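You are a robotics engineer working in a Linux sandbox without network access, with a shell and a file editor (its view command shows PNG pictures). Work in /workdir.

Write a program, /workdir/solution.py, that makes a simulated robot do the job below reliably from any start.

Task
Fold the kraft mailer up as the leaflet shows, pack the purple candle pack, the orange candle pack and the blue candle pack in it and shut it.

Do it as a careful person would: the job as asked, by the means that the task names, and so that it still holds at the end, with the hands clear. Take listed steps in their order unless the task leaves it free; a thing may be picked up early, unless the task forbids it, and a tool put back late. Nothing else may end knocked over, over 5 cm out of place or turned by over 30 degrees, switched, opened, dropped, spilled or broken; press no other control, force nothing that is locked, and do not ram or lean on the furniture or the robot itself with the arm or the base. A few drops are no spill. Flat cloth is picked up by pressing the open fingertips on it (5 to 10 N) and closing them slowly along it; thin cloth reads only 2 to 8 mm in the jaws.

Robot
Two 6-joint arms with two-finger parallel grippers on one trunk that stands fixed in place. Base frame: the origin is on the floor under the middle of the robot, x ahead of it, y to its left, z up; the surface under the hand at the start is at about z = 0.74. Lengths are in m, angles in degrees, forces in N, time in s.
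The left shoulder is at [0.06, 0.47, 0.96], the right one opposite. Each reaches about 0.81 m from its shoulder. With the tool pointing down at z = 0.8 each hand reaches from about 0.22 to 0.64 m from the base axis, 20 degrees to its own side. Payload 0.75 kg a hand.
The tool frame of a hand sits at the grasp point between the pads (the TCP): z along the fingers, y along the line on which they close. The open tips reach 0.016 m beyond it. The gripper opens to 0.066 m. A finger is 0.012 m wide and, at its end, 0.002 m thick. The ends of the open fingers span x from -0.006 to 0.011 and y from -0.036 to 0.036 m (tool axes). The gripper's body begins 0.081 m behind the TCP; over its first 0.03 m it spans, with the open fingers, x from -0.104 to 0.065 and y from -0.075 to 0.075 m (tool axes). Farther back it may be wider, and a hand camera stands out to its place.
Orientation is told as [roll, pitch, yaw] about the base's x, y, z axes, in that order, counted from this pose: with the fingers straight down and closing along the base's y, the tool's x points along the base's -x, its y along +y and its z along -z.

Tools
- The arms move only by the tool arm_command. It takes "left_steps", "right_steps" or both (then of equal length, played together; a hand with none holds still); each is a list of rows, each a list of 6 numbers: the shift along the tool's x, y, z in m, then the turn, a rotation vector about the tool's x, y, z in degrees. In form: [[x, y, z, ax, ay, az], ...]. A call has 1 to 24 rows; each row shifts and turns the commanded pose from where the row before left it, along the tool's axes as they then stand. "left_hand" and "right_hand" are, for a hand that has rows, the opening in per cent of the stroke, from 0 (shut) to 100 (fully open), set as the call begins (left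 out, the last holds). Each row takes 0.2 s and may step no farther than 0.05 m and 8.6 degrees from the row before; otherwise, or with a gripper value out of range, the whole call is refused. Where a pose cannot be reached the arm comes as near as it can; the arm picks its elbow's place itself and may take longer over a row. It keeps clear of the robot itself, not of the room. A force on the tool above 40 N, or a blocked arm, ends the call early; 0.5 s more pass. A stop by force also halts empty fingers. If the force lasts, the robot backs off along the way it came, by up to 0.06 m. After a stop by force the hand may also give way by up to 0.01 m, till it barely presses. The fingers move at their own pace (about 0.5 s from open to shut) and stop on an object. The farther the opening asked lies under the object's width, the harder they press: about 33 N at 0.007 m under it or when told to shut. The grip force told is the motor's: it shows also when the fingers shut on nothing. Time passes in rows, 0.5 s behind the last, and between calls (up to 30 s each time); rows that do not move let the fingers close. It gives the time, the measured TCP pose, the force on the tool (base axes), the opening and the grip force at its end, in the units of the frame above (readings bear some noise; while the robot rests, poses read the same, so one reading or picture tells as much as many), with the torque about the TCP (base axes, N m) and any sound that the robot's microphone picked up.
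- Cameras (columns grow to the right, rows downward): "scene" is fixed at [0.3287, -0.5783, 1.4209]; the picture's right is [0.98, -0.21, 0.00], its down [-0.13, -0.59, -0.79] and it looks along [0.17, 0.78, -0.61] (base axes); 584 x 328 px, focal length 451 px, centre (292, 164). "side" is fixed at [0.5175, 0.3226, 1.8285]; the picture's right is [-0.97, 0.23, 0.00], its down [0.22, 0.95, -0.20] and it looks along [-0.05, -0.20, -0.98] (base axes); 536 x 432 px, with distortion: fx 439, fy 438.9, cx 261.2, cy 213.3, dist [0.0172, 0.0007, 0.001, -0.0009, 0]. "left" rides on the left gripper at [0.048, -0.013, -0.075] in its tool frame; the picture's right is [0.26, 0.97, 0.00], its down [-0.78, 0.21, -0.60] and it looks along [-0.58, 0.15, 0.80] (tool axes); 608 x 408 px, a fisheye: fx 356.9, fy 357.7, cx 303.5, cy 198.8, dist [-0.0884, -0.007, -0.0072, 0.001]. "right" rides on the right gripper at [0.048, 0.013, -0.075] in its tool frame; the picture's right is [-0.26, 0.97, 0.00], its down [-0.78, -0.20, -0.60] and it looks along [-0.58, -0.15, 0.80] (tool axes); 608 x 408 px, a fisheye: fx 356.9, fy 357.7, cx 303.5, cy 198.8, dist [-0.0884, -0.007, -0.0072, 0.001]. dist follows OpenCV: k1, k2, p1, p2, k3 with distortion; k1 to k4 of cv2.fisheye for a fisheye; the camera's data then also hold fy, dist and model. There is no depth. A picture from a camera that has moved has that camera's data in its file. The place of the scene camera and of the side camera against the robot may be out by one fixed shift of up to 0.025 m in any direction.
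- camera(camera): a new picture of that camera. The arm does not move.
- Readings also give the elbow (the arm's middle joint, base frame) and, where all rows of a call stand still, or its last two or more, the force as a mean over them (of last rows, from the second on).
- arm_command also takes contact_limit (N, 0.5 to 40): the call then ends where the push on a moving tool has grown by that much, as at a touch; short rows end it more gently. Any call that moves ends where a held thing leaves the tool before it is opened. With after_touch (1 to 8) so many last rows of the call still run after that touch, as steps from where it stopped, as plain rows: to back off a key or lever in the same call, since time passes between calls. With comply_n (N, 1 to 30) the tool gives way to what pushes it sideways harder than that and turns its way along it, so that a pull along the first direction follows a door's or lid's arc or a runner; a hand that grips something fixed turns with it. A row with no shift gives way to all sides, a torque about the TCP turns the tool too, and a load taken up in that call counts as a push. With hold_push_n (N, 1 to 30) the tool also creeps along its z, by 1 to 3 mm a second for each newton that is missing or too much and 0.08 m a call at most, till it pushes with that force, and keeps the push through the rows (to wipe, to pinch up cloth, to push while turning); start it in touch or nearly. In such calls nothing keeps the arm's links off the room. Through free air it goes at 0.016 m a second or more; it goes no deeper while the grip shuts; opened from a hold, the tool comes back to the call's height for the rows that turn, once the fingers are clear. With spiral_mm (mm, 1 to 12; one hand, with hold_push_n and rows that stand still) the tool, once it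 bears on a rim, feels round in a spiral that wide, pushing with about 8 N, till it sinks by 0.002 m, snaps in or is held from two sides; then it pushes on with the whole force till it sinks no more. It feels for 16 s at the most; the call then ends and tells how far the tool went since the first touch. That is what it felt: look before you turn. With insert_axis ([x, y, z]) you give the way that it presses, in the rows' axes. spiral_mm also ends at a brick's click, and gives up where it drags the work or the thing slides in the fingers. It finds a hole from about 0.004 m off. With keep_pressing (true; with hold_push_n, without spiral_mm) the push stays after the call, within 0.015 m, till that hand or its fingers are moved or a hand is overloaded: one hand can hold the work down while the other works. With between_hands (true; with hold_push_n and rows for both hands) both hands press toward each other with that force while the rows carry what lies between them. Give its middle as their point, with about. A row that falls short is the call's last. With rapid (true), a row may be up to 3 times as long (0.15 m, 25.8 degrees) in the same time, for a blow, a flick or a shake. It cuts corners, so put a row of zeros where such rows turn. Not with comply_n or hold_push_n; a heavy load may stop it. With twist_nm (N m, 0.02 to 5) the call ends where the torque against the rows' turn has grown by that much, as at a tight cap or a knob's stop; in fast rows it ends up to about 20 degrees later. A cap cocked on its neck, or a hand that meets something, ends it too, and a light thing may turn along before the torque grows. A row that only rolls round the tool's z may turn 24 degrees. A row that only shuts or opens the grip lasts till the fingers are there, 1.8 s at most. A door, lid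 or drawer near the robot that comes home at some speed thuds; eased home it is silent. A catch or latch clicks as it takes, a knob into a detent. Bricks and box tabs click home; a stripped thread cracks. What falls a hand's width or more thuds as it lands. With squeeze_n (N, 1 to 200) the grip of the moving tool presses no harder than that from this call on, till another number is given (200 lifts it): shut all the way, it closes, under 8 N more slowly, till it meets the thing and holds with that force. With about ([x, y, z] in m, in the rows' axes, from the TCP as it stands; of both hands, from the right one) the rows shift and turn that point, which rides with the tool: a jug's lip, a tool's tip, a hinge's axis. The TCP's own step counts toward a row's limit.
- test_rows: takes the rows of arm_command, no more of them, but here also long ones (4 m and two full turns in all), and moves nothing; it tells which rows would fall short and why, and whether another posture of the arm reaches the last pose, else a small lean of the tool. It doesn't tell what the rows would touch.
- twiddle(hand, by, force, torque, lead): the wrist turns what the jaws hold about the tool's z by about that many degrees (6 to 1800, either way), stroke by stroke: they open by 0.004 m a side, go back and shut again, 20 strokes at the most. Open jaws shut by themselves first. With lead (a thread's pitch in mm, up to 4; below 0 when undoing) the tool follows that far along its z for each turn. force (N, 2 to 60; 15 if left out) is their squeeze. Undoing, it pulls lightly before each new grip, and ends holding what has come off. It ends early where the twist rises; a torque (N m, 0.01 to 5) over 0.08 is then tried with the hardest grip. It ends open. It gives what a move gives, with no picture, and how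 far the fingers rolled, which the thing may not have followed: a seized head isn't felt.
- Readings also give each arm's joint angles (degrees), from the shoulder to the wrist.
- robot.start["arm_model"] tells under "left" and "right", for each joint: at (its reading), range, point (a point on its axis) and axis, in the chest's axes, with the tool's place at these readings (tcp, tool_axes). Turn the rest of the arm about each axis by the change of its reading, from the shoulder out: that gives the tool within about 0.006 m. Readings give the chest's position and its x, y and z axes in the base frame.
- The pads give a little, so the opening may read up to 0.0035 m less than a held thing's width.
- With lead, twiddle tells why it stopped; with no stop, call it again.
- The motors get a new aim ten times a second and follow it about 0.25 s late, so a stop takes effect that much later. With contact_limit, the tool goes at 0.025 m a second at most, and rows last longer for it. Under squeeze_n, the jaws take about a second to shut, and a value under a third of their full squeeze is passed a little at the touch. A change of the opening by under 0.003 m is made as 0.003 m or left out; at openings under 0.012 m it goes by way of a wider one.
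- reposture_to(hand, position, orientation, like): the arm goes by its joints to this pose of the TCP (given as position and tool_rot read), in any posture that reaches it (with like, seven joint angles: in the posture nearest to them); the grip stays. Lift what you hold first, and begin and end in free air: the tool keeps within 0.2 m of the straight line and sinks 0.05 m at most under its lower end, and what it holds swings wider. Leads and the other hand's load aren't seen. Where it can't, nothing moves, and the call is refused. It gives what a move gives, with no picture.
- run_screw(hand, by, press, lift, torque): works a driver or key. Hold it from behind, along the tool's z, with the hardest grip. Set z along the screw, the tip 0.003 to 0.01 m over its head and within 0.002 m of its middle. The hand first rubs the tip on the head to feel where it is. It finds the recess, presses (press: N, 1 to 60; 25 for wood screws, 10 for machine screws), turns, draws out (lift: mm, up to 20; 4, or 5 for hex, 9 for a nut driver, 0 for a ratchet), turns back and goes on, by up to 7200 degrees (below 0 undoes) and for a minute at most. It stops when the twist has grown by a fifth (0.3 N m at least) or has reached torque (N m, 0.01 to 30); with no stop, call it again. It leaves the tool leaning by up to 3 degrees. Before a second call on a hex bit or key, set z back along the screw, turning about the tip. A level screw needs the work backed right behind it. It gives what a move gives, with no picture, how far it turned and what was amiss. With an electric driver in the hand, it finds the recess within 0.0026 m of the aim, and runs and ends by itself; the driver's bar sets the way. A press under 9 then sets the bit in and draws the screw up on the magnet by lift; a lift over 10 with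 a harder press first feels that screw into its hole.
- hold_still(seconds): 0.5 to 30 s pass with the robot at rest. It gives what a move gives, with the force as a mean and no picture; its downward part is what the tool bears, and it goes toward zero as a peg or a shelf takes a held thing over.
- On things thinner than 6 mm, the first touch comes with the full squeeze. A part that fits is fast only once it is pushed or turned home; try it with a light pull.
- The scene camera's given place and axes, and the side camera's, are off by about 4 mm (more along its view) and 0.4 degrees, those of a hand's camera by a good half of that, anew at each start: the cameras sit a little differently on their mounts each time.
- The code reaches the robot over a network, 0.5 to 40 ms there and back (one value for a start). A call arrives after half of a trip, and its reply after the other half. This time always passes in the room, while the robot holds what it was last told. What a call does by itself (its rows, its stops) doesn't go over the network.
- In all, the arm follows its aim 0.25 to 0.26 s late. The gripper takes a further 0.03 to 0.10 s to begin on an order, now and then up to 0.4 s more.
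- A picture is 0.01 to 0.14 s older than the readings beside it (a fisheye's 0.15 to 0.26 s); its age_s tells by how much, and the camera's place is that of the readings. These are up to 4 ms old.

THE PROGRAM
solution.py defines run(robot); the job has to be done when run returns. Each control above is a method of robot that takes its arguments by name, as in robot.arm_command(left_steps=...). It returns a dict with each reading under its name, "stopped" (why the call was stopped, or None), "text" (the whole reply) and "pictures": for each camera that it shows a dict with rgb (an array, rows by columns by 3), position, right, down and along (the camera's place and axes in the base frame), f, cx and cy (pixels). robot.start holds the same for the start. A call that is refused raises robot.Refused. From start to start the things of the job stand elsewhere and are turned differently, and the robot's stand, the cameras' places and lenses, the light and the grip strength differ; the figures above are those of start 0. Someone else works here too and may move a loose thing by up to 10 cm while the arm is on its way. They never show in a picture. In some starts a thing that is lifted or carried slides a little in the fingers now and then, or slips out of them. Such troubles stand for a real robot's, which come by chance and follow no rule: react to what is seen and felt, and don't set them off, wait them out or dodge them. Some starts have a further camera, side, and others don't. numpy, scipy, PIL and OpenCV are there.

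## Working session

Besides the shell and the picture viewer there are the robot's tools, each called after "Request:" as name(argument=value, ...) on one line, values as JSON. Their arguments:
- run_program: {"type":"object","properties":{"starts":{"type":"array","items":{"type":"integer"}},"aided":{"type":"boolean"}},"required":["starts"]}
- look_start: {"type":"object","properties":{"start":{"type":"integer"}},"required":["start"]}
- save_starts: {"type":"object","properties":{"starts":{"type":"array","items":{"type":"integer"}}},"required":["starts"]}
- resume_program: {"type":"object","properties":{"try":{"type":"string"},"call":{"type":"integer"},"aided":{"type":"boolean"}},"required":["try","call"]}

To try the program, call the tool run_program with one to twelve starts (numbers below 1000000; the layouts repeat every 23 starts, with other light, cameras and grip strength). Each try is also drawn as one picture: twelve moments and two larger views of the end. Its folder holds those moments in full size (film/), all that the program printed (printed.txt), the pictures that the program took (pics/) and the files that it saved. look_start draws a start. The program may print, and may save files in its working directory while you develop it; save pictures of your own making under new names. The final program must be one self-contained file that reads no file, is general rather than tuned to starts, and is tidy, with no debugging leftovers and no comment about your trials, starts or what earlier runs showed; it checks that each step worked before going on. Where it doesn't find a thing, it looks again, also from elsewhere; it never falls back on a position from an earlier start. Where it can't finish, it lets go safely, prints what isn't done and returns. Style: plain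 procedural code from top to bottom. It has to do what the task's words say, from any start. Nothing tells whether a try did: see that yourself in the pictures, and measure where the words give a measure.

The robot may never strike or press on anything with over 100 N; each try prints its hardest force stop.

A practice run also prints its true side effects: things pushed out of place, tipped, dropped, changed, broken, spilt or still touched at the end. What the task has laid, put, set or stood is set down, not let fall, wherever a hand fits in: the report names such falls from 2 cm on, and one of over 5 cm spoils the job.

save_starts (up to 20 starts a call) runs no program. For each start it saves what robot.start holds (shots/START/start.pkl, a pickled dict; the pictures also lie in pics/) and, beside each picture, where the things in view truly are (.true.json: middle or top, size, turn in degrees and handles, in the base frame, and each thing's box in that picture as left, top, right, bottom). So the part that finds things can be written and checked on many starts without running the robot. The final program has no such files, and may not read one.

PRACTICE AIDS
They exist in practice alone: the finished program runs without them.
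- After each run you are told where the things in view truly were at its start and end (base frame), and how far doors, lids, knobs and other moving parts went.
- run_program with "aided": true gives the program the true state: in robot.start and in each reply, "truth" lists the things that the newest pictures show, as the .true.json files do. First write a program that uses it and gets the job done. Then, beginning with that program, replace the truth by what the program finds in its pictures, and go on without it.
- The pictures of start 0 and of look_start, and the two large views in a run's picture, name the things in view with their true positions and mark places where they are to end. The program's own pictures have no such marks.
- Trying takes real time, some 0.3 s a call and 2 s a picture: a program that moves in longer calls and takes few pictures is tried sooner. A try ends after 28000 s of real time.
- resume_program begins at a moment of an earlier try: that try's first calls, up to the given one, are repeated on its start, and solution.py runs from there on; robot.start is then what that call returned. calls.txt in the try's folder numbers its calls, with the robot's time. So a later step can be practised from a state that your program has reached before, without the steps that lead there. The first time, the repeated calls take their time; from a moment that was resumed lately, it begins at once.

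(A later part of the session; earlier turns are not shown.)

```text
truly, at the end (base frame, m): kraft mailer left wall top middle [0.415, 0.25, 0.806], turned to 91.0 degrees (shut 90.0, open 0.0); kraft mailer right wall top middle [0.399, 0.05, 0.807], turned to 85.7 degrees (shut 90.0, open 0.0); kraft mailer left lid wing middle [0.416, 0.239, 0.78], turned to 96.9 degrees (shut 90.0, open 0.0); kraft mailer left outer wall middle [0.416, 0.253, 0.774], turned to 89.6 degrees (shut 90.0, open 0.0); kraft mailer left inner wall middle [0.415, 0.246, 0.774], turned to 88.4 degrees (shut 90.0, open 0.0); kraft mailer lid middle [0.408, 0.15, 0.804], turned to 91.4 degrees (shut 90.0, open 0.0); kraft mailer right outer wall middle [0.399, 0.047, 0.774], turned to 89.6 degrees (shut 90.0, open 0.0); kraft mailer right lid wing middle [0.401, 0.06, 0.78], turned to 95.0 degrees (shut 90.0, open 0.0); kraft mailer right inner wall middle [0.4, 0.054, 0.775], turned to 94.0 degrees (shut 90.0, open 0.0); kraft mailer front wall middle [0.353, 0.154, 0.774], turned to 89.2 degrees (shut 90.0, open 0.0); kraft mailer tuck flap middle [0.356, 0.154, 0.773], turned to 88.2 degrees (shut 90.0, open 0.0); order rack middle [0.372, -0.124, 0.756], turned -85.0 degrees; kraft mailer back wall middle [0.46, 0.146, 0.774], turned to 91.2 degrees (shut 90.0, open 0.0); red t-shirt middle [0.67, -0.257, 0.767], its own corners (two of the hem, then the upper outer ends) [[0.644, -0.334, 0.745], [0.567, -0.18, 0.745], [0.695, -0.193, 0.745], [0.683, -0.278, 0.745]], the middle of its top edge [0.697, -0.19, 0.746], 19% lying open; plastic tray middle [0.65, -0.27, 0.758], turned -90.0 degrees
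truly, parts that move: kraft mailer left back ear turns from 90 (shut) to 0 (open) degrees: 0 at the start, -36 to 163.1 on the way, 89.5 at the end; kraft mailer back wall turns from 90 (shut) to 0 (open) degrees: -0 at the start, -0 to 150.2 on the way, 91.2 at the end; kraft mailer left outer wall turns from 90 (shut) to 0 (open) degrees: -0 at the start, -0 to 90.6 on the way, 89.6 at the end; kraft mailer left lid wing turns from 90 (shut) to 0 (open) degrees: 0 at the start, -17.2 to 166.7 on the way, 96.9 at the end; kraft mailer left wall top turns from 90 (shut) to 0 (open) degrees: 0 at the start, 0 to 98.4 on the way, 91 at the end; kraft mailer lid turns from 90 (shut) to 0 (open) degrees: -0 at the start, -2.7 to 91.4 on the way, 91.4 at the end; kraft mailer left inner wall turns from 90 (shut) to 0 (open) degrees: 0 at the start, 0 to 110.6 on the way, 88.4 at the end; kraft mailer left front ear turns from 90 (shut) to 0 (open) degrees: -0 at the start, -24.8 to 172 on the way, 89.5 at the end
The mailer is folded, packed and shut.

start 122: the program ran to its end; ended at 1547 s after 1051 calls; force stops 0; side effects: none; picture: runs/096_start122/film.png
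truly, at the start (base frame, m): kraft mailer middle [0.334, 0.185, 0.741], turned -109.0 degrees; candle pack middle [0.306, -0.174, 0.787], turned -79.0 degrees; kraft mailer inside top [0.337, 0.184, 0.743], turned -109.0 degrees; candle pack middle [0.369, -0.162, 0.787], turned -79.0 degrees; candle pack middle [0.432, -0.149, 0.787], turned -79.0 degrees; kraft mailer back wall middle [0.416, 0.157, 0.741], turned to -0.0 degrees (shut 90.0, open 0.0); kraft mailer front wall middle [0.252, 0.213, 0.741], turned to -0.0 degrees (shut 90.0, open 0.0); kraft mailer left outer wall middle [0.377, 0.314, 0.741], turned to -0.0 degrees (shut 90.0, open 0.0); kraft mailer left back ear middle [0.454, 0.275, 0.741], turned to 0.0 degrees (shut 90.0, open 0.0); kraft mailer right inner wall middle [0.267, -0.011, 0.741], turned to 0.0 degrees (shut 90.0, open 0.0); order rack middle [0.369, -0.162, 0.756], turned -79.0 degrees; kraft mailer left front ear middle [0.293, 0.33, 0.741], turned to -0.0 degrees (shut 90.0, open 0.0); kraft mailer left wall top middle [0.389, 0.348, 0.741], turned to 0.0 degrees (shut 90.0, open 0.0); kraft mailer right wall top middle [0.278, 0.022, 0.741], turned to 0.0 degrees (shut 90.0, open 0.0); kraft mailer lid middle [0.496, 0.13, 0.741], turned to -0.0 degrees (shut 90.0, open 0.0); kraft mailer right outer wall middle [0.29, 0.056, 0.741], turned to -0.0 degrees (shut 90.0, open 0.0)
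truly, at the end (base frame, m): kraft mailer left wall top middle [0.406, 0.261, 0.807], turned to 87.7 degrees (shut 90.0, open 0.0); kraft mailer right wall top middle [0.394, 0.061, 0.806], turned to 91.3 degrees (shut 90.0, open 0.0); kraft mailer left lid wing middle [0.407, 0.25, 0.78], turned to 94.4 degrees (shut 90.0, open 0.0); kraft mailer left outer wall middle [0.406, 0.264, 0.774], turned to 89.6 degrees (shut 90.0, open 0.0); kraft mailer left inner wall middle [0.406, 0.257, 0.775], turned to 91.7 degrees (shut 90.0, open 0.0); kraft mailer lid middle [0.4, 0.161, 0.804], turned to 91.5 degrees (shut 90.0, open 0.0); kraft mailer right outer wall middle [0.393, 0.057, 0.774], turned to 89.6 degrees (shut 90.0, open 0.0); kraft mailer right lid wing middle [0.396, 0.071, 0.78], turned to 95.5 degrees (shut 90.0, open 0.0); kraft mailer right inner wall middle [0.394, 0.064, 0.774], turned to 88.1 degrees (shut 90.0, open 0.0); kraft mailer front wall middle [0.346, 0.164, 0.774], turned to 89.4 degrees (shut 90.0, open 0.0); kraft mailer tuck flap middle [0.349, 0.164, 0.773], turned to 88.1 degrees (shut 90.0, open 0.0); kraft mailer back wall middle [0.453, 0.157, 0.774], turned to 91.0 degrees (shut 90.0, open 0.0); order rack middle [0.368, -0.162, 0.756], turned -79.0 degrees; red t-shirt middle [0.67, -0.307, 0.767], its own corners (two of the hem, then the upper outer ends) [[0.644, -0.384, 0.745], [0.567, -0.23, 0.745], [0.695, -0.243, 0.745], [0.683, -0.328, 0.745]], the middle of its top edge [0.697, -0.24, 0.746], 19% lying open
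truly, parts that move: kraft mailer back wall turns from 90 (shut) to 0 (open) degrees: -0 at the start, -0 to 141.8 on the way, 91 at the end; kraft mailer front wall turns from 90 (shut) to 0 (open) degrees: -0 at the start, -0 to 147.9 on the way, 89.4 at the end; kraft mailer left outer wall turns from 90 (shut) to 0 (open) degrees: -0 at the start, -0 to 90.7 on the way, 89.6 at the end; kraft mailer left back ear turns from 90 (shut) to 0 (open) degrees: 0 at the start, -35.1 to 163.2 on the way, 89.5 at the end; kraft mailer right inner wall turns from 90 (shut) to 0 (open) degrees: 0 at the start, 0 to 112.5 on the way, 88.1 at the end; kraft mailer left front ear turns from 90 (shut) to 0 (open) degrees: -0 at the start, -27.8 to 172 on the way, 89.5 at the end; kraft mailer left wall top turns from 90 (shut) to 0 (open) degrees: 0 at the start, 0 to 98.3 on the way, 87.7 at the end; kraft mailer right wall top turns from 90 (shut) to 0 (open) degrees: 0 at the start, -0.1 to 98.8 on the way, 91.3 at the end
The mailer is folded, packed and shut.
```

```bash
cd /workdir; cp solution.py /tmp/solution_096.py; cp -r src /tmp/src_096; ls runs/096_start112/pics/*.png | sed 's/.*\///' | sort -n | tail -40 | tr '\n' ' '; python3 - <<'E'
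import glob,cv2,numpy as np
fs=sorted(glob.glob('runs/096_start112/pics/*.png'),key=lambda f:int(f.split('/')[-1].split('_')[0]))[-24:]
ims=[]
for f in fs:
    im=cv2.resize(cv2.imread(f),(400,260));cv2.putText(im,f.split('/')[-1][:-4],(3,20),0,.6,(0,0,255),2);ims.append(im)
cv2.imwrite('m1.png',np.vstack([np.hstack(ims[i:i+4]) for i in range(0,24,4)]))
E
sed -n 1,127p src/c_tune.py
```

```text
570_right.png 579_scene.png 580_side.png 581_left.png 612_scene.png 613_side.png 614_left.png 623_scene.png 624_side.png 625_left.png 636_scene.png 637_side.png 638_left.png 639_right.png 651_scene.png 652_side.png 653_left.png 654_right.png 658_scene.png 659_side.png 660_left.png 661_right.png 671_scene.png 672_side.png 673_left.png 681_scene.png 682_side.png 683_left.png 687_scene.png 688_side.png 689_left.png 697_scene.png 698_side.png 699_left.png 703_scene.png 704_side.png 705_left.png 713_scene.png 714_side.png 715_left.png 

# ---------------------------------------------------------------- calibrating
# The flat blank is the pattern by which the joints' offsets and the cameras' true places are found.

FINGER_CORNERS = np.array([[6.3, 34.1, 0], [6.3, -34.1, 0]])
FLAT = dict.fromkeys(PANELS, 0.0)


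def fixed_cameras():
    return [name for name in job.mounts if name not in HANDS]


def looking(eye, target, roll):
    """The hand's pose that has its camera at eye, and the target in the clear part of the picture."""
    return aim(eye, np.subtract(target, eye), Y) @ turn(Z, roll) @ turn(Y, 24) @ shift(-46, 0, 93)


def view_postures(hand, eyes, target, rolls=range(0, 360, 45)):
    """The postures in which the hand sees a target from one of some places."""
    points = surroundings()
    return [q for eye, roll in product(eyes, rolls) for q in postures(hand, looking(eye, target, roll))
            if joint_room(q) > 12 and room_around(hand, q, OPEN, points) > 25]


def match_blank(view, pose, span):
    """Finds the blank in one picture, whose camera may be far from where it is thought to be.  Returns its pose, or None."""
    blank = SimpleNamespace(model=MAILER, pose=pose, folds=FLAT)
    search(blank, [view], span, range(0, 360, 6) if span > 100 else range(-12, 13, 3), 14, pose[:3, 3] + 5000 * Z)
    fit(blank, [view], {"pose": (15, 15, 5)}, (16, 10, 6, 4, 3), np.repeat([10, 3 if view.name in HANDS else 0.4], 3))
    count, share = agreement(blank, [view])
    view.slip[:] = 0
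    return blank.pose if count > 90 and share > 0.7 else None


def find_blank():
    """Looks for the blank with every camera, and from other places if none sees it."""
    for eye in (None, (330, 330, 1080), (330, 60, 1080), (480, 200, 1080)):
        if eye is not None:
            for q in view_postures("left", [eye], (430, 180, TABLE))[:1]:
                travel("left", q, OPEN)
        for name in ("left", *fixed_cameras()):
            pose = match_blank(take_views([name])[0], on_table(400, 90, 0), 250)
            if pose is not None:
                return pose
    raise Trouble("the blank is not to be seen")


def seat_camera(views):
    """Shifts a hand's camera on its mount till the open fingertips are where its pictures show them."""
    view = views[0]
    light = cv2.resize(np.exp(np.percentile([each.light for each in views], 75, axis=0)), None, fx=3, fy=3)
    found = []
    for corner in FINGER_CORNERS:
        pixel, beyond = project(view.picture, apply(invert(view.given), [corner, corner + (1, -0.009 * corner[1], 0.3)]))
        origin = (3 * pixel).astype(int) - 75
        patch = light[origin[1]:origin[1] + 150, origin[0]:origin[0] + 150]
        dark = np.argwhere(patch < np.percentile(patch, (3, 70)).mean())[:, ::-1]
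        found.append((origin + dark[np.argmax(dark @ (beyond - pixel))] - 1) / 3)

    def misses(motion):
        return np.r_[(project(view.picture, apply(invert(view.given), FINGER_CORNERS) - motion) - found).ravel(), motion / 4]

    job.mounts[view.name][:3] = least_squares(misses, np.zeros(3)).x


def tour(hand, count):
    """Pictures of the blank from postures that differ as much as can be."""
    side = 1 if hand == "left" else -1
    middle = apply(job.box, (0, 50, 0))
    eyes = [(x, middle[1] + side * y, z) for x, y, z in product((290, 400, 510), (-70, 70, 200), (980, 1050))]
    choices = np.array(view_postures(hand, eyes, middle))
    novelty, views = 1000 - np.abs(choices - arms[hand].goal).max(1), []
    for stop in range(2 * count):
        q = choices[novelty.argmax()]
        novelty = np.minimum(novelty, np.linalg.norm((choices - q) * (4, 3, 3, 0.6, 1, 0.4), axis=1))
        try:
            travel(hand, q, OPEN)
        except Trouble:
            continue
        cameras = [hand] + fixed_cameras() * (stop % 4 == 0)
        views += [view for view in take_views(cameras) if match_blank(view, job.box, 56) is not None]
        if sum(view.name == hand for view in views) == count:
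            break
    park(hand)
    return views


def solve_calibration(views):
    """Finds the joints' offsets, the cameras' places and the blank's pose that agree with all the pictures."""
    blank = SimpleNamespace(model=MAILER, pose=job.box, folds=FLAT)
    spread = {"pose": np.array([30, 30, 8.0]), **{("mount", name): np.repeat([15, 0.5], 3) for name in fixed_cameras()}}
    for hand in HANDS:
        seat_camera([view for view in views if view.name == hand])
        spread["arm", hand], spread["mount", hand] = np.array([1.5, 1, 1, 3, 2.5, 2.5]), np.array([0.6, 0.6, 1, 0.25, 0.25, 0.25])
    spread.update({("slip", index): STEADY for index in range(len(views))})
    moved = {}
    for tolerance in (40, 15, 5, 2, 1, 1):
        improve(blank, views, spread, moved, tolerance)
    job.box = blank.pose
    return max(np.abs(view.slip / STEADY).max() for view in views)


def calibrate():
    """Calibrates from a tour of each hand, and starts again if the blank was moved meanwhile."""
    for hand in HANDS:
        reposture(hand, arms[hand].goal)
    for _ in range(3):
        job.box = find_blank()
        park("right")
        views = tour("left", 8) + tour("right", 8)
        views += [view for view in take_views(fixed_cameras()) if match_blank(view, job.box, 56) is not None]
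        if min(sum(view.name == hand for view in views) for hand in HANDS) >= 5 and solve_calibration(views) < 3:
            job.mounts = {name: mount for name, mount in job.mounts.items() if any(view.name == name for view in views)}
            for hand in HANDS:
                restart(hand)
                reposture(hand, arms[hand].goal)
            return
        for values in (*job.mounts.values(), *(arm.offset for arm in arms.values())):
            values[:] = 0
    raise Trouble("the arms and cameras cannot be calibrated")


# ---------------------------------------------------------------- keeping track of things

# places for the cameras of hands that only watch, from the middle of the mailer
VANTAGES = {"left": ((-20, 200, 290), (-70, 90, 320), (50, 130, 320)), "right": ((-40, -270, 280), (-70, -200, 320), (30, -330, 260))}
```

View /workdir/m1.png

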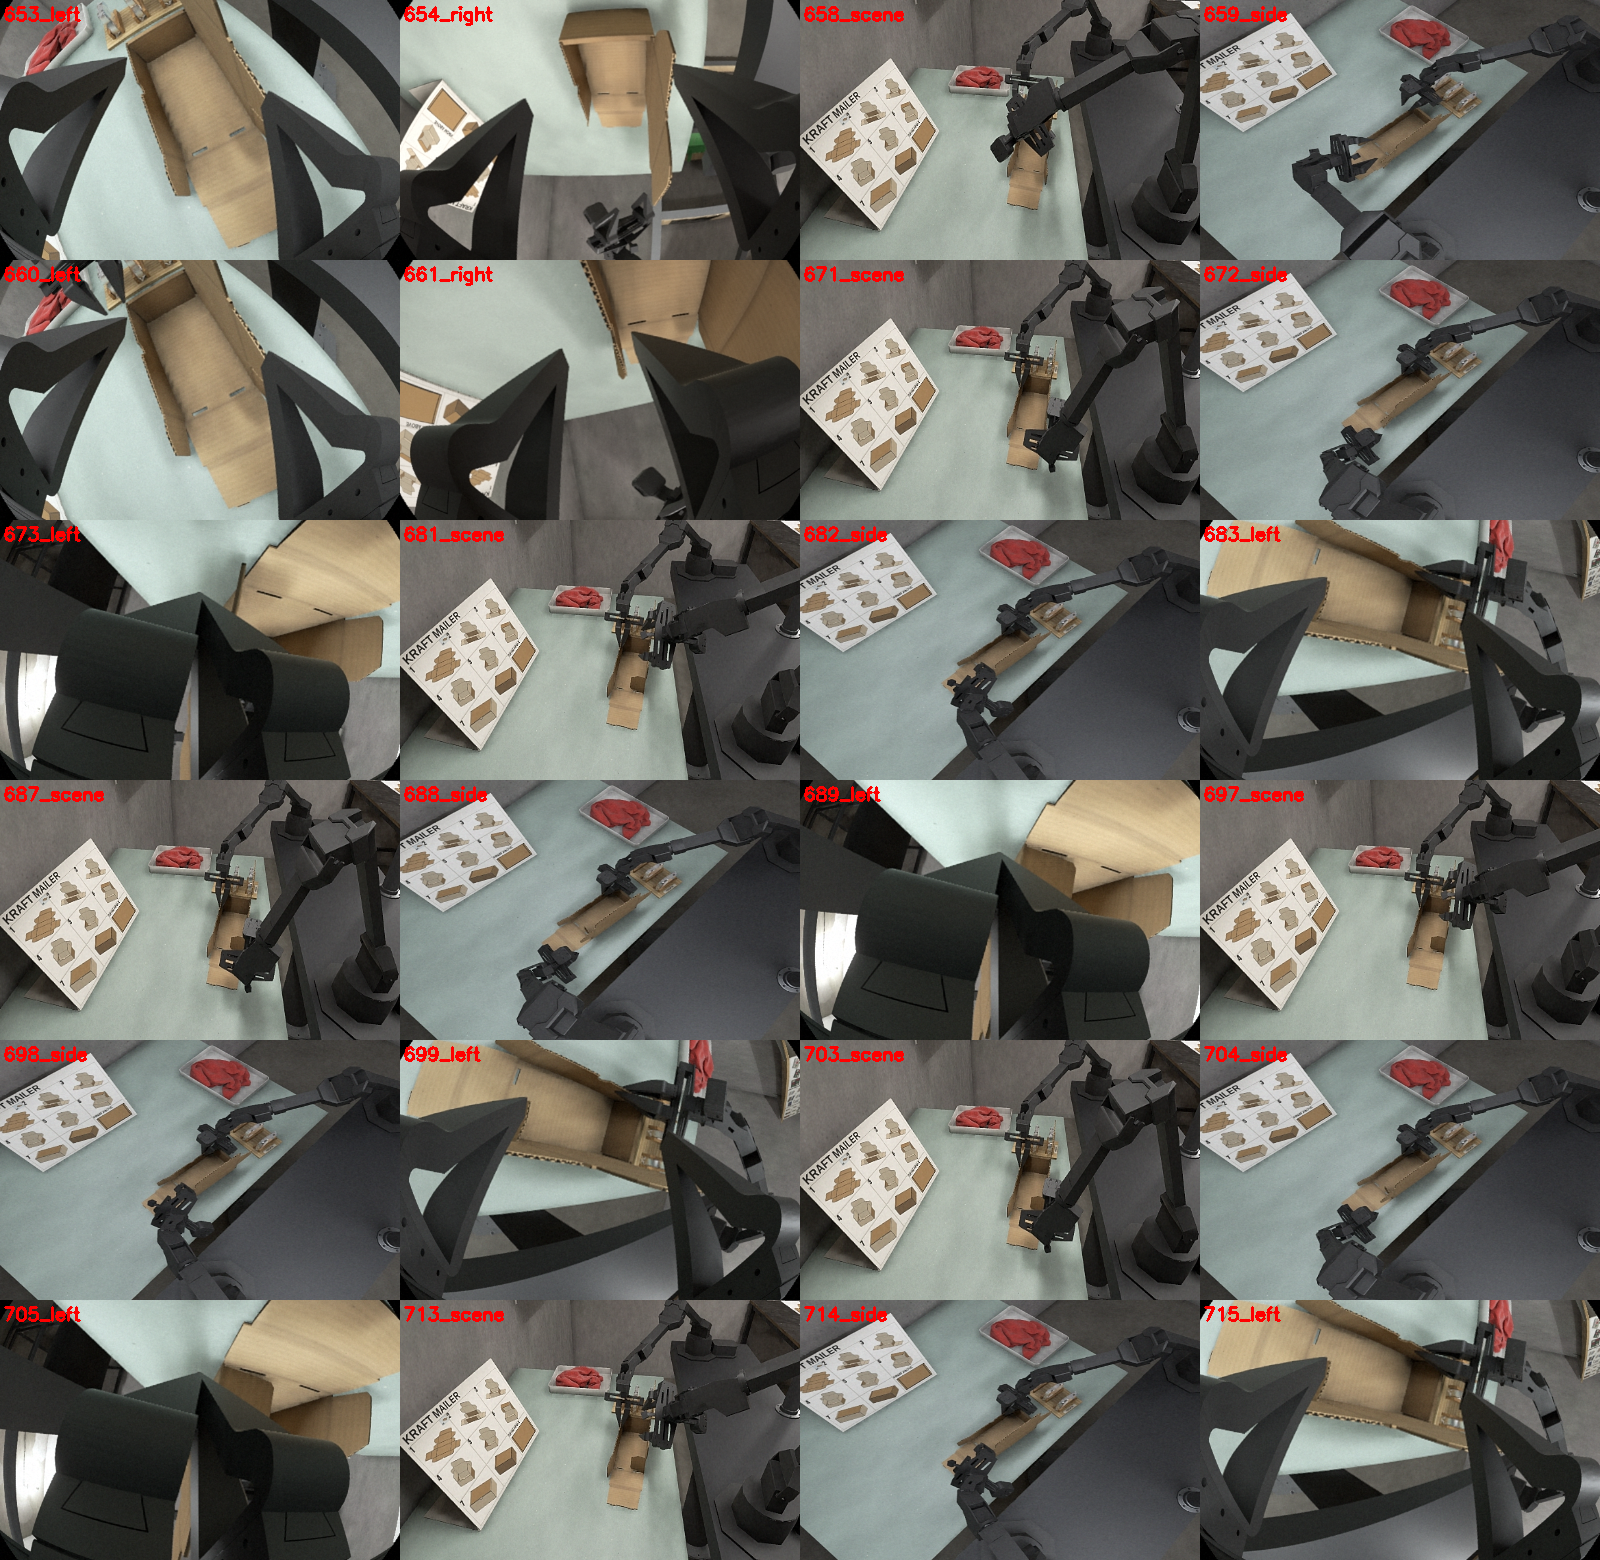

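```bash
cd /workdir && sed -n 127,203p src/c_tune.py; sed -n 1,284p src/c_see.py
```

```text
VANTAGES = {"left": ((-20, 200, 290), (-70, 90, 320), (50, 130, 320)), "right": ((-40, -270, 280), (-70, -200, 320), (30, -330, 260))}
RACK_POINTS = np.array([(x, y, 9.5) for x, y in product(range(-60, 61, 10), range(-100, 101, 10))]
                       + list(product(range(-44, 45, 11), range(-72, 73, 16), (35, 60, 87))))
SLOTS = (-64, 0, 64)


def watch(hand, eyes, target):
    """Takes a hand to the first of some places from which it can see a target."""
    for eye in eyes:
        for q in sorted(view_postures(hand, [eye], target), key=lambda q: np.abs(q - arms[hand].goal).max() + 60 * (q[4] * arms[hand].goal[4] < 0)):
            if np.abs(q - arms[hand].goal).max() < 3:
                return
            try:
                return travel(hand, q, OPEN)
            except Trouble:
                continue
    raise Trouble(f"the {hand} hand finds no place to look from")


def park(hand, choice=0):
    """Takes a hand out of the way, to where it sees the mailer."""
    watch(hand, job.box[:3, 3] + np.roll(VANTAGES[hand], -choice, 0), job.box[:3, 3] + 40 * Z)


def locate_mailer(views, doubts, span=120):
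    """Updates the mailer's pose and the folds in doubt, each within its range of angles.  Tells whether the pictures fit."""
    loose = {name: 2.5 for name, angle in job.folds.items() if angle}
    stayed, moved = (SimpleNamespace(model=MAILER, pose=job.box, folds=dict(job.folds)) for _ in range(2))
    search(moved, views, span, range(-30, 31, 5), 10)
    scores = []
    for shape in (stayed, moved):
        fit(shape, views, {"pose": (10, 10, 4)}, (12, 8, 5))
        scores.append(agreement(shape, views)[0])
    mailer = moved if scores[1] > 1.1 * scores[0] + 10 else stayed
    for fold, (low, high) in doubts.items():
        scan(mailer, views, fold, low, high)
    fit(mailer, views, {"pose": (5, 5, 2), **loose, **dict.fromkeys(doubts, 6)}, (6, 4, 3))
    count, share = agreement(mailer, views)
    if count < 50 or share < 0.65:
        return False
    job.box = mailer.pose
    job.folds.update({fold: mailer.folds[fold] for fold in doubts})
    return True


def cameras_on_mailer():
    return fixed_cameras() + ["left"] + ["right"] * (not job.pinned and arms["right"].load is None)


def around(names, by, but=()):
    return {name: (job.folds[name] - by, job.folds[name] + by) for name in names if name not in but}


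def look(doubts={}):
    """Finds the mailer's pose and the folds in doubt, from more than one place if need be.
    The raised lid is always in doubt, and so is every fold once the first looks have failed."""
    views, doubts = [], {**doubts, **around(["lid"] if job.folds["back"] else [], 10, doubts)}
    for choice in range(4):
        if choice == 2:
            unpin()
            views, doubts = [], {**doubts, **around([name for name in PANELS if name != "base" and name.split()[-1] not in ("top", "inner")], 25, doubts)}
        park("left", choice)
        if not job.pinned:
            park("right", choice)
        views += take_views(cameras_on_mailer())
        if locate_mailer(views, doubts, 120 + 40 * choice):
            return
    raise Trouble("the mailer does not look as it should")


def blot_mailer(view):
    """Takes the mailer out of a picture."""
    for name in PANELS:
        pose = invert(camera_pose(view)) @ job.box @ panel_frame(name, job.folds)
        hull = cv2.convexHull(project(view.picture, apply(pose, SAMPLES[name])).astype(np.int32))
        cv2.fillConvexPoly(view.brown, hull, np.nan)
        cv2.polylines(view.brown, [hull], True, np.nan, 5)


# ---------------------------------------------------------------- seeing
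# A shape is a model, its pose and its folds.  It is laid over the pictures and moved till its edges lie on theirs.

def model_of(outlines, thickness):
    """Points along the edges of some panels, and a map of the panels as they lie flat."""
    points, outward, owner, chart = [], [], [], np.zeros((600, 600), np.uint8)
    for i, outline in enumerate(outlines.values()):
        outline = np.array(outline, np.float32)
        cv2.fillPoly(chart, [np.round(outline + 300).astype(np.int32)], i + 1)
        sense = np.sign(cv2.contourArea(outline, True))
        for a, b in zip(outline, np.roll(outline, -1, 0)):
            count = int(np.linalg.norm(b - a) / 5)
            points += [(*(a + (b - a) * (k + 0.5) / count), 0) for k in range(count)]
            outward += [sense * np.cross(unit((*(b - a), 0)), Z)] * count
            owner += [i] * count
    return SimpleNamespace(names=list(outlines), thickness=thickness, chart=chart,
                           points=np.array(points), outward=np.array(outward), owner=np.array(owner))


MAILER = model_of({name: panel[3] for name, panel in PANELS.items()}, CARD)
RACK = model_of({"base": mirrored([(60, -100), (60, 100)])}, 9.5)
BROWN_STEP, LIGHT_STEP = 0.15, 0.14  # how much colour and brightness change over 2 px at a clear edge
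STEADY = np.array([0.6, 0.6, 0.6, 0.12, 0.12, 0.12])  # how far a camera may lie from its calibrated pose


def dot(a, b):
    return (a * b).sum(-1)


def nudge(motion):
    return frame(motion[:3], Rotation.from_rotvec(motion[3:], degrees=True).as_matrix())


def view_of(name, picture):
    """A picture, as maps of brownness and brightness, with what the arms read when it was taken."""
    red, green, blue = np.moveaxis(cv2.GaussianBlur(picture["rgb"].astype(np.float32), (0, 0), 0.7) + 8, 2, 0)
    axes = Rotation.from_matrix(np.array([picture[key] for key in ("right", "down", "along")]).T).as_matrix()
    given = frame(1000 * np.array(picture["position"]), axes)
    return SimpleNamespace(
        name=name, picture=picture, given=invert(pose_read(name)) @ given if name in HANDS else given, slip=np.zeros(6),
        brown=(red - blue) / (red + blue) + (red - green) / (red + green), light=np.log(red + green),
        read={hand: joints(hand) - arms[hand].offset for hand in HANDS}, gaps={hand: gap_of(hand) for hand in HANDS})


def take_views(names):
    wait(0.5)
    return [view_of(name, job.robot.camera(camera=name)["pictures"][name]) for name in names]


def camera_pose(view):
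    carrier = forward(view.name, view.read[view.name] + arms[view.name].offset) if view.name in HANDS else np.eye(4)
    return carrier @ view.given @ nudge(job.mounts[view.name] + view.slip)


def project(picture, points):
    """The pixels of points in the camera's frame.  Those behind it get a place outside the picture."""
    x, y, z = np.moveaxis(points, -1, 0)
    k = picture.get("dist")
    if picture.get("model") == "fisheye":
        radius = np.hypot(x, y) + 1e-9
        angle = np.minimum(np.arctan2(radius, z), 1.25)
        scale = angle * np.polyval([*k[::-1], 1], angle ** 2) / radius
        x, y = x * scale, y * scale
    else:
        x, y = np.clip(np.array([x, y]) / np.maximum(z, 1e-3), -2, 2)
        if k is not None:
            square = x * x + y * y
            scale = np.polyval([k[4], k[1], k[0], 1], square)
            x, y = x * scale + 2 * k[2] * x * y + k[3] * (square + 2 * x * x), y * scale + 2 * k[3] * x * y + k[2] * (square + 2 * y * y)
    return np.stack([picture["f"] * x + picture["cx"], picture.get("fy", picture["f"]) * y + picture["cy"]], -1)


def sample(image, pixels):
    """An image's values at rows of pixels; not a number outside it."""
    return cv2.remap(image, pixels.astype(np.float32), None, cv2.INTER_LINEAR, borderValue=np.nan)


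def behind_robot(view, eye, points):
    """Which points an arm hides from the eye."""
    hidden = np.zeros(len(points), bool)
    for hand in HANDS:
        pose, pivots, axes = arm_links(hand, view.read[hand] + arms[hand].offset)
        low, high = blocks_at(view.gaps[hand], 0)
        margin = 0.5 if hand == view.name else 6
        solids = [(pose, low - margin, high + margin)]
        for a, b, half in ((pivots[2], pivots[3], 42), (pivots[1], pivots[2], 52), (pivots[0] - 130 * Z, pivots[0], 65)):
            solids.append((aim(a, b - a, axes[1]), -np.full((1, 3), half), np.array([[half, half, half + np.linalg.norm(b - a)]])))
        for pose, low, high in solids:
            start = apply(invert(pose), eye)
            way = apply(invert(pose), points)[:, None] - start + 1e-9
            enter, leave = np.sort([(low - start) / way, (high - start) / way], 0)
            hidden |= ((enter.max(2) < np.minimum(leave.min(2), 1)) & (enter.max(2) > 0)).any(1)
    return hidden


def first_hit(model, frames, eye, targets):
    """The first panel on the line of sight to each target (-1 for none), and how far behind the target it lies."""
    starts = np.einsum("pij,pi->pj", frames[:, :3, :3], eye - frames[:, :3, 3])[:, None]
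    ways = (targets - eye) @ frames[:, :3, :3]
    shares = -starts[..., 2] / (ways[..., 2] + 1e-9)
    cells = np.clip(starts[..., :2] + shares[..., None] * ways[..., :2] + 300.5, 0, 599).astype(int)
    hits = (model.chart[cells[..., 1], cells[..., 0]] == 1 + np.arange(len(frames))[:, None]) & (shares > 0)
    shares = np.where(hits, shares, 1e3)
    return np.where(hits.any(0), shares.argmin(0), -1), (shares.min(0) - 1) * np.linalg.norm(targets - eye, axis=1)


def edges_of(shape, eye):
    """The edge points that the eye sees, with the way out of their panel across the line of sight.
    A point is on the rim if nothing of the shape lies behind it."""
    model = shape.model
    frames = np.array([shape.pose @ shift(z=(model.thickness - CARD) / 2) @ panel_frame(name, shape.folds) for name in model.names])
    own = frames[model.owner]
    points = own[:, :3, 3] + np.einsum("nij,nj->ni", own[:, :3, :3], model.points)
    outward, normal = np.einsum("nij,nj->ni", own[:, :3, :3], model.outward), own[:, :3, 2]
    across = np.cross(np.cross(normal, outward), unit(points - eye))
    length = np.linalg.norm(across, axis=1)
    across *= (np.where(dot(across, outward) < 0, -1, 1) / (length + 1e-9))[:, None]
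    contour = points + normal * np.sign(dot(normal, across))[:, None] * model.thickness / 2
    inner, inner_depth = first_hit(model, frames, eye, points - 2 * across)
    outer, outer_depth = first_hit(model, frames, eye, contour + across * (2 + np.linalg.norm(points - eye, axis=1) / 400)[:, None])
    rim = outer < 0
    alike = (np.abs(dot(frames[outer, :3, 2], normal)) > 0.85) & (outer_depth < 25)
    seen = ((inner == model.owner) | (inner_depth > -4)) & (rim | ((outer_depth > -8) & ~alike)) & (length > 0.35)
    return SimpleNamespace(points=np.where(rim[:, None], contour, points)[seen], across=across[seen], rim=rim[seen], owner=model.owner[seen],
                           flat=np.einsum("nji,nj->ni", own[:, :3, :3], np.where(rim[:, None], contour, points) - own[:, :3, 3])[seen],
                           tangent=np.cross(normal, outward)[seen])


def before_rack(eye, points):
    """Which points have the rack, which is brown too, behind them."""
    behind = eye + (points - eye) * ((TABLE + 15 - eye[2]) / np.minimum(points[:, 2] - eye[2], -1))[:, None]
    return (np.abs(apply(invert(job.rack), behind)[:, :2]) < (70, 110)).all(1)


def match_edges(shape, view, reach):
    """Looks up to reach mm to both sides of each edge point for the edge in the picture."""
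    camera = camera_pose(view)
    edges = edges_of(shape, camera[:3, 3])
    if shape.model is MAILER and job.rack is not None:
        edges.rim &= ~before_rack(camera[:3, 3], edges.points)
    at, along, out = (project(view.picture, apply(invert(camera), edges.points + way)) for way in (0, edges.tangent, edges.across))
    normal = unit((along - at)[:, ::-1] * (1, -1) + 1e-9)
    scale = dot(out - at, normal)
    normal, scale = normal * np.sign(scale)[:, None], np.abs(scale)
    shares = np.linspace(-1, 1, 11 + 2 * int(reach))
    offsets = np.maximum(2, reach * scale)[:, None] * shares
    inside, outside = (at[:, None] + (offsets + step)[..., None] * normal[:, None] for step in (-1, 1))
    strength = np.where(edges.rim[:, None], (sample(view.brown, inside) - sample(view.brown, outside)) / BROWN_STEP,
                        np.abs(sample(view.light, inside) - sample(view.light, outside)) / LIGHT_STEP)
    usable = ~np.isnan(strength).any(1) & ~behind_robot(view, camera[:3, 3], edges.points + edges.across * min(reach, 4))
    strength, rows = np.nan_to_num(strength), np.arange(len(at))
    peaks = np.zeros_like(strength)
    peaks[:, 1:-1] = strength[:, 1:-1] * (strength[:, 1:-1] >= np.maximum(strength[:, 2:], strength[:, :-2]))
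    best = np.argmax(np.tanh(1.5 * peaks) * (1 - 0.5 * shares ** 2), 1).clip(1, len(shares) - 2)
    before, top, after = (strength[rows, best + step] for step in (-1, 0, 1))
    offset = offsets[rows, best] + (offsets[:, 1] - offsets[:, 0]) * np.clip((after - before) / (4 * top - 2 * after - 2 * before + 1e-9), -0.5, 0.5)
    found = dict(vars(edges), normal=normal, line=dot(at, normal) + offset, miss=offset / (scale + 1e-9),
                 clear=np.clip(2.5 * peaks[rows, best] - 0.6, 0, 1), noise=np.hypot(0.6, scale * np.where(edges.rim, 0.8, 2)), scale=scale)
    view.edges = SimpleNamespace(**{key: values[usable] for key, values in found.items()})


def carried_by(fold):
    return [name for name in PANELS if name == fold or (PANELS[name][0] == fold)] + [
        name for child in PANELS if PANELS[child][0] == fold for name in carried_by(child)]


def edge_equations(shape, view, index):
    """How far (px) the matched edges lie from the shape's, and how that changes with each unknown."""
    edges, camera, model = view.edges, camera_pose(view), shape.model
    frames = np.array([shift(z=(model.thickness - CARD) / 2) @ panel_frame(name, shape.folds) for name in model.names])
    local = frames[edges.owner, :3, 3] + np.einsum("nij,nj->ni", frames[edges.owner, :3, :3], edges.flat)
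    points = apply(shape.pose, local)
    seen = apply(invert(camera), points)
    at = dot(project(view.picture, seen), edges.normal)
    in_camera = np.column_stack([dot(project(view.picture, seen + 0.1 * axis), edges.normal) - at for axis in (X, Y, Z)]) / 0.1
    in_room = in_camera @ camera[:3, :3].T
    in_shape = in_room @ shape.pose[:3, :3]
    slopes = {"pose": np.column_stack([in_shape[:, :2], np.radians(np.cross(local, in_shape)[:, 2])])}
    slopes["slip", index] = slopes["mount", view.name] = -np.hstack([in_camera, np.radians(np.cross(seen, in_camera))])
    for name, pose in zip(model.names[1:], frames[1:]):
        hinge, axis = apply(pose, PANELS[name][1]), pose[:3, :3] @ np.cross(PANELS[name][2], Z)
        carried = np.isin(edges.owner, [model.names.index(panel) for panel in carried_by(name)])
        slopes[name] = np.radians(np.cross(local - hinge, in_shape) @ axis * carried)[:, None]
    if view.name in HANDS:
        _, pivots, axes = arm_links(view.name, view.read[view.name] + arms[view.name].offset)
        slopes["arm", view.name] = -np.radians(dot(np.cross(points[:, None] - pivots, in_room[:, None]), axes))
    return edges.line - at, slopes


def improve(shape, views, spread, moved, tolerance):
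    """One step of a robust least-squares fit.  Spread tells how far each unknown may be off, and moved how far it has gone.
    Returns how well each is known."""
    sizes = np.cumsum([0] + [len(values) for values in spread.values()])
    weight = np.concatenate(list(spread.values())) ** -2.0
    misses, rows, noise, width, clear = [], [], [], [], []
    for index, view in enumerate(views):
        miss, slopes = edge_equations(shape, view, index)
        misses.append(miss)
        rows.append(np.hstack([slopes.get(key, np.zeros((len(miss), len(values)))) for key, values in spread.items()]))
        noise.append(view.edges.noise)
        width.append(np.maximum(view.edges.noise, tolerance * view.edges.scale))
        clear.append(view.edges.clear * np.where(view.edges.rim, 1, 0.4))
    misses, rows, noise, width, clear = map(np.concatenate, (misses, rows, noise, width, clear))
    gone = np.concatenate([moved.setdefault(key, np.zeros(len(values))) for key, values in spread.items()])
    step = np.zeros(len(gone))
    for softening in (4, 3, 2, 1.5, 1, 1):
        weighted = rows.T * clear / (2 * width) ** 2 / (1 + ((misses - rows @ step) / width / softening) ** 2) ** 2
        normal_matrix = weighted @ rows + np.diag(weight)
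        step = np.linalg.solve(normal_matrix, weighted @ misses - weight * gone)
    for key, part in zip(spread, np.split(step, sizes[1:-1])):
        moved[key] += part
        if key == "pose":
            shape.pose = shape.pose @ frame((*part[:2], 0), spin(Z, part[2]))
        elif key in PANELS:
            shape.folds[key] += part[0]
        elif key[0] == "slip":
            views[key[1]].slip += part
        elif key[0] == "mount":
            job.mounts[key[1]] += part
        else:
            arms[key[1]].offset += part
    return dict(zip(spread, np.split(np.sqrt(np.diag(np.linalg.inv(normal_matrix))), sizes[1:-1])))


def fit(shape, views, spread, reaches, slip=STEADY):
    """Moves the unknowns till the edges agree, looking less far for them each time."""
    spread = {key: np.atleast_1d(values).astype(float) for key, values in spread.items()}
    spread.update({("slip", index): slip for index in range(len(views))})
    moved = {("slip", index): view.slip.copy() for index, view in enumerate(views)}
    for reach in reaches:
        for view in views:
            match_edges(shape, view, reach)
        doubt = improve(shape, views, spread, moved, reach / 4)
    return doubt


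def agreement(shape, views):
    """How many points of the shape's rim the pictures bear out, and their share of those in view."""
    borne = []
    for view in views:
        match_edges(shape, view, 2.5)
        borne += list(view.edges.clear[view.edges.rim] > 0.3)
    return sum(borne), sum(borne) / max(1, len(borne))


def search(shape, views, span, turns, stride, eye=None):
    """Tries the shape all over a square and at some turns, and leaves it where it is brown and its surroundings are not."""
    steps = np.arange(-span, span + 1, stride)
    shifts = np.array(list(product(steps, steps, (0,))), np.float32)
    middle = apply(shape.pose, mailer_points(shape.folds)[1:].mean(0) * (shape.model is MAILER)) * (1, 1, 0)
    scores = np.zeros((len(turns), len(shifts)))
    for view in views:
        camera = camera_pose(view)
        edges = edges_of(shape, camera[:3, 3] if eye is None else eye)
        some = np.flatnonzero(edges.rim)[::max(1, edges.rim.sum() // 70)]
        probes = np.vstack([edges.points[some] + side * stride * edges.across[some] for side in (-1, 1)])
        for score, angle in zip(scores, turns if len(some) else ()):
            seen = apply(invert(camera) @ turn(Z, angle, middle), probes) + (shifts @ camera[:3, :3])[:, None]
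            inside, outside = np.split(sample(view.brown, project(view.picture, seen.astype(np.float32))), 2, axis=1)
            score += np.nan_to_num(np.clip(inside - outside, -0.2, 0.2)).sum(1)
    angle, place = np.unravel_index(scores.argmax(), scores.shape)
    shape.pose = frame(shifts[place]) @ turn(Z, turns[angle], middle) @ shape.pose


def support(shape, views):
    """Edges of the shape that the pictures show count for it, and those that they don't count against it."""
    total = 0
    for view in views:
        match_edges(shape, view, 3)
        edges = view.edges
        total += ((edges.clear - 0.5) * np.where(edges.rim, 1, 0.5)).sum() * min(1, np.median(np.r_[edges.scale, 1]))
    return total


def scan(shape, views, fold, low, high):
    """Tries a fold at the angles that it may have, and leaves it at the likeliest."""
    expected, scores = shape.folds[fold], {}
    for angle in (expected, *np.arange(low, high + 1, 5.0)):
        shape.folds[fold] = angle
        if mailer_points(shape.folds)[:, 2].min() > -4:
            scores[angle] = support(shape, views) - 3 * abs(angle - expected) / (high - low)
    shape.folds[fold] = max(scores, key=scores.get, default=expected)
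```

```bash
cd /workdir && cat dev/e32.py; sed -n 80,130p dev/dbg.py; cat dev/off.py | head -50; grep -n "def sweep_back_ear" -A32 src/d_fold.py; grep -c "" runs/094_start33/out.txt
```

```text
def run(robot):
    launch(robot);guarded(do_job)
def launch(robot,side=None):
    begin(Counted(robot));D.aided='truth' in robot.start;job.gauge=np.zeros(2)
    if side is None: side=int(1e4*robot.start['pictures']['scene']['position'][0])%2
    if not side: job.mounts.pop('side',0)
    P('cameras',list(job.mounts))
def say(tag,h,finger=0):
    Mi=invert(job.box);g=gap_of(h);a=apply(Mi@pose_of(h),(0,finger*g/2,0));d=apply(Mi@goal_of(h),(0,finger*g/2,0));i=lambda v:' '.join('%.0f'%x for x in v)
    P(tag,h[0],i(a),'| err',i(a-d),'| F',i(Mi[:3,:3]@job.reading[h+'_contact_force']),'| gap %.1f'%g,'q [',i(joints(h)))
def mark(name):
    while os.path.exists('mark_%s.pkl'%name): name+='2'
    pickle.dump(dict(log=D.log),open('log.pkl','wb'))
    st=dict(n=D.n,job={k:v for k,v in vars(job).items() if k not in('robot','reading')},arms={h:vars(arms[h]) for h in HANDS},reading={k:v for k,v in job.reading.items() if k not in('pictures','truth')})
    pickle.dump(st,open('mark_%s.pkl'%name,'wb'));P('MARK',name)
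def resume(robot,path=None):
    import glob
    if path is None:
        for path in sorted(glob.glob('/workdir/runs/*/mark_*.pkl'))[::-1]:
            r=pickle.load(open(path,'rb'))['reading']
            if abs(r['clock']-robot.start['clock'])<8 and np.allclose(r['left_position']+r['right_position'],robot.start['left_position']+robot.start['right_position'],atol=4e-4): break
        else: raise Exception('no mark')
        path=path[14:]
    D.aided='truth' in robot.start;D.mark=path.split('mark_')[1][:-4]
    st=pickle.load(open('/workdir/runs/'+path,'rb'));job.robot=Counted(robot);job.reading=st['reading'];vars(job).update(st['job']);D.n=st['n']
    for h in HANDS: vars(arms[h]).update(st['arms'][h])
def fresh(robot,s):
    begin(Counted(robot))
    for h in HANDS: arms[h].offset=np.array(OFF[s][h],float);restart(h)
    tr=robot.start['truth'];m=[t for t in tr if t['name']=='kraft mailer'][0];job.box=on_table(1000*m['centre'][0],1000*m['centre'][1],m['yaw'])
    r=[t for t in tr if t['name']=='order rack']
    if r: job.obstacles=[apply(on_table(1000*r[0]['centre'][0],1000*r[0]['centre'][1],r[0]['yaw']),[(x,y,z) for x in range(-60,61,15) for y in range(-100,101,20) for z in(10,35,60,85)])]
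def guarded(f):
    D.running=True
    try: f()
    except Exception as e: P('FAILED',repr(e),' < '.join('%s:%d'%(t.name,t.lineno) for t in traceback.extract_tb(e.__traceback__)[::-1]))
    finally: pickle.dump(dict(log=D.log),open('log.pkl','wb'));P('real %.0f'%(time.time()-D.t0))

def parkboth():
    for h,y in(('left',400),('right',-300)): reposture(h,postures(h,aim((340,y,960),-Z,Y))[0])
OFF_XY={0: [0.428, 0.267], 1: [0.422, 0.154], 2: [0.355, 0.121], 3: [0.362, 0.038], 4: [0.423, 0.273], 5: [0.409, 0.261], 6: [0.365, 0.181], 7: [0.334, 0.185], 8: [0.355, 0.211], 9: [0.378, 0.242], 10: [0.437, 0.205], 11: [0.357, 0.204], 12: [0.398, 0.108], 13: [0.425, 0.197], 14: [0.46, 0.298], 15: [0.384, 0.218], 16: [0.347, 0.079], 17: [0.441, 0.218], 18: [0.335, 0.27], 19: [0.431, 0.234], 20: [0.415, 0.248], 21: [0.338, 0.256], 22: [0.385, 0.007]}

def note_option(o,a,b): P('  option',o,'card %.0f arm %.0f'%(a,b))
def start_of(robot):
    m=[t for t in robot.start['truth'] if t['name']=='kraft mailer'][0]['centre']
    s=min(OFF_XY,key=lambda k:np.hypot(OFF_XY[k][0]-m[0],OFF_XY[k][1]-m[1]))
    OFF.setdefault(s,{h:[0]*6 for h in HANDS});fresh(robot,s);P('start',s)
def rejoin(robot,s):
    r=robot.hold_still(seconds=.5);job.robot,job.reading=Counted(robot),r
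    job.box, job.folds, job.obstacles, job.pinned = None, dict.fromkeys(PANELS, 0.0), [], False
    for h,arm in arms.items():
        arm.offset,arm.push,arm.load=np.array(OFF[s][h],float),np.zeros(3),None;restart(h);reposture(h,arm.goal)
    snap('side')
"""offline access to the sources"""
import sys,os,glob,pickle,time;sys.path.insert(0,'/workdir/dev')
_src=''.join(open(f).read() for f in sorted(glob.glob('/workdir/src/[a-y]_*.py')))+open('/workdir/dev/dbg.py').read()
exec(compile(_src,'sources','exec'))
from cam import load,truth
from vis import montage
def start(s):
    st=load(s);begin(SimpleNamespace(start=st));return st
def true_box(s):
    t=truth(s)['kraft mailer'];return on_table(1000*t['centre'][0],1000*t['centre'][1],t['yaw'])
def diff(a,b):
    d=invert(b)@a;return np.r_[d[:2,3],yaw_of(d)]
def drawn(shape,view,reach=3,zoom=1):
    match_edges(shape,view,reach);e=view.edges;im=view.picture['rgb'].copy()
    uv=project(view.picture,apply(invert(camera_pose(view)),e.points))
    if view.name not in HANDS and len(uv):
        c=np.clip(uv.mean(0)-(101,68),0,(im.shape[1]-203,im.shape[0]-136)).astype(int);im=cv2.resize(im[c[1]:c[1]+136,c[0]:c[0]+203],None,fx=3,fy=3,interpolation=cv2.INTER_CUBIC);uv=(uv-c)*3+1
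    for u,r,c in zip(uv,e.rim,e.clear):
        cv2.circle(im,tuple((u*8).astype(int).tolist()),10,((0,0,255) if r else (0,255,255)) if c>.3 else ((255,0,0) if r else (255,0,255)),-1,cv2.LINE_AA,3)
    return im
def rundir(no,s=None): return sorted(glob.glob('/workdir/runs/%03d_start%s'%(no,'*' if s is None else s))+glob.glob('/workdir/runs/%03d_*'%no)*(s is None))[0]
def state(no,s,name):
    st=pickle.load(open(rundir(no,s)+'/mark_%s.pkl'%name,'rb'));job.reading=st['reading'];vars(job).update(st['job'])
    for h in HANDS: vars(arms[h]).update(st['arms'][h])
    D.out=sys.stdout
def logged(no,s,i):
    """the views of a log entry, with the job's state of that time"""
    d=rundir(no,s);e=pickle.load(open(d+'/log.pkl','rb'))['log'][i]
    calls=[int(l.split()[0]) for l in open(d+'/calls.txt') if l.strip().endswith('camera')]
    files=sorted((f for f in glob.glob(d+'/pics/*.png') if not os.path.basename(f).startswith('000')),key=lambda f:int(os.path.basename(f).split('_')[0]))
    at=dict(zip(calls[::-1],files[::-1]));views=[]
    for v in e['views']:
        rgb=cv2.imread(at[v['call']])[...,::-1].copy()
        if 'picture' not in v: views.append(SimpleNamespace(name=v['name'],picture=dict(rgb=rgb)));continue
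        red,green,blue=np.moveaxis(cv2.GaussianBlur(rgb.astype(np.float32),(0,0),0.7)+8,2,0)
        views.append(SimpleNamespace(**{**v,'picture':dict(v['picture'],rgb=rgb)},slip=np.zeros(6),brown=(red-blue)/(red+blue)+(red-green)/(red+green),light=np.log(red+green)))
    if 'off' in e:
        job.mounts=e['mounts'];job.box=e['box'];job.folds=dict(e['folds'])
        for h in HANDS: arms[h].offset=e['off'][h]
    return views,e
def true_rack(s):
    import json
    for f in sorted(glob.glob('/workdir/shots/%d/pics/*.true.json'%s)):
        j=json.load(open(f));L=j if isinstance(j,list) else [v for v in j.values() if isinstance(v,list)][0]
        for t in L:
            if isinstance(t,dict) and t.get('name')=='order rack': return on_table(1000*t['centre'][0],1000*t['centre'][1],t['yaw'])
    ps=[t for f in glob.glob('/workdir/shots/%d/pics/*.true.json'%s) for v in json.load(open(f)).values() if isinstance(v,list) for t in v if isinstance(t,dict) and t.get('name')=='candle pack']
    c=np.unique([t['centre'] for t in ps],axis=0) if ps else np.array([[.4,-.3,0]])
    return on_table(*1000*c.mean(0)[:2],ps[0]['yaw'] if ps else 0)
343:def sweep_back_ear(bend=172):
344-    """Sweeps the ear into the mailer from behind and holds it there, so that it springs back to square."""
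345-    name = "left back ear"
346-    now = job.folds[name]
347-
348-    def plan(tilt, toward):
349-        def at(angle, strain=0):
350-            place, normal = ear_face("back", angle, np.interp(angle, (50, 100), (38, 35)), np.interp(angle, (0, 70), (12, 18)))
351-            pose = fingertip(place, tilt, np.interp(angle, (40, bend), (185, toward)), 270, normal)
352-            return stage(pose, 0, -0.05 * strain * normal, {name: max(angle, now)}, (name,))
353-
354-        near = shift(y=14) @ at(now - 10).pose
355-        inward = [at(angle, max(0, angle - max(now, rest_of(angle)))) for angle in np.linspace(now - 10, bend, 15)]
356-        outward = [at(angle, max(0, angle - rest_of(bend))) for angle in np.linspace(bend, rest_of(bend) - 14, 7)]
357-        return [stage(backed(near, 45)), stage(backed(near, 20)), stage(near)] + inward + outward
358-
359-    stages = choose("left", product((50, 46, 54), (212, 204, 196)), plan, -12)
360-    play("left", stages[1:18])
361-    say("ear", "left")
362-    wait(7)
363-    snap("left", "held")
364-    play("left", stages[18:])
365-    withdraw("left")
366-    job.folds.update({name: 90, "back": job.folds["back"] - 10})
367-
368-
369-def pinch_front_ear():
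370-    """Sweeps the ear in with one finger and pinches it against its wall, which the other finger keeps upright.
371-    The hand leans away at first, since an ear that is pushed high up tips its wall and digs into the base."""
372-    now = job.folds[EAR]
373-
374-    def plan(aside, first_lean, last_lean, side):
375-        def at(place, gap, finger, angle):
357
```

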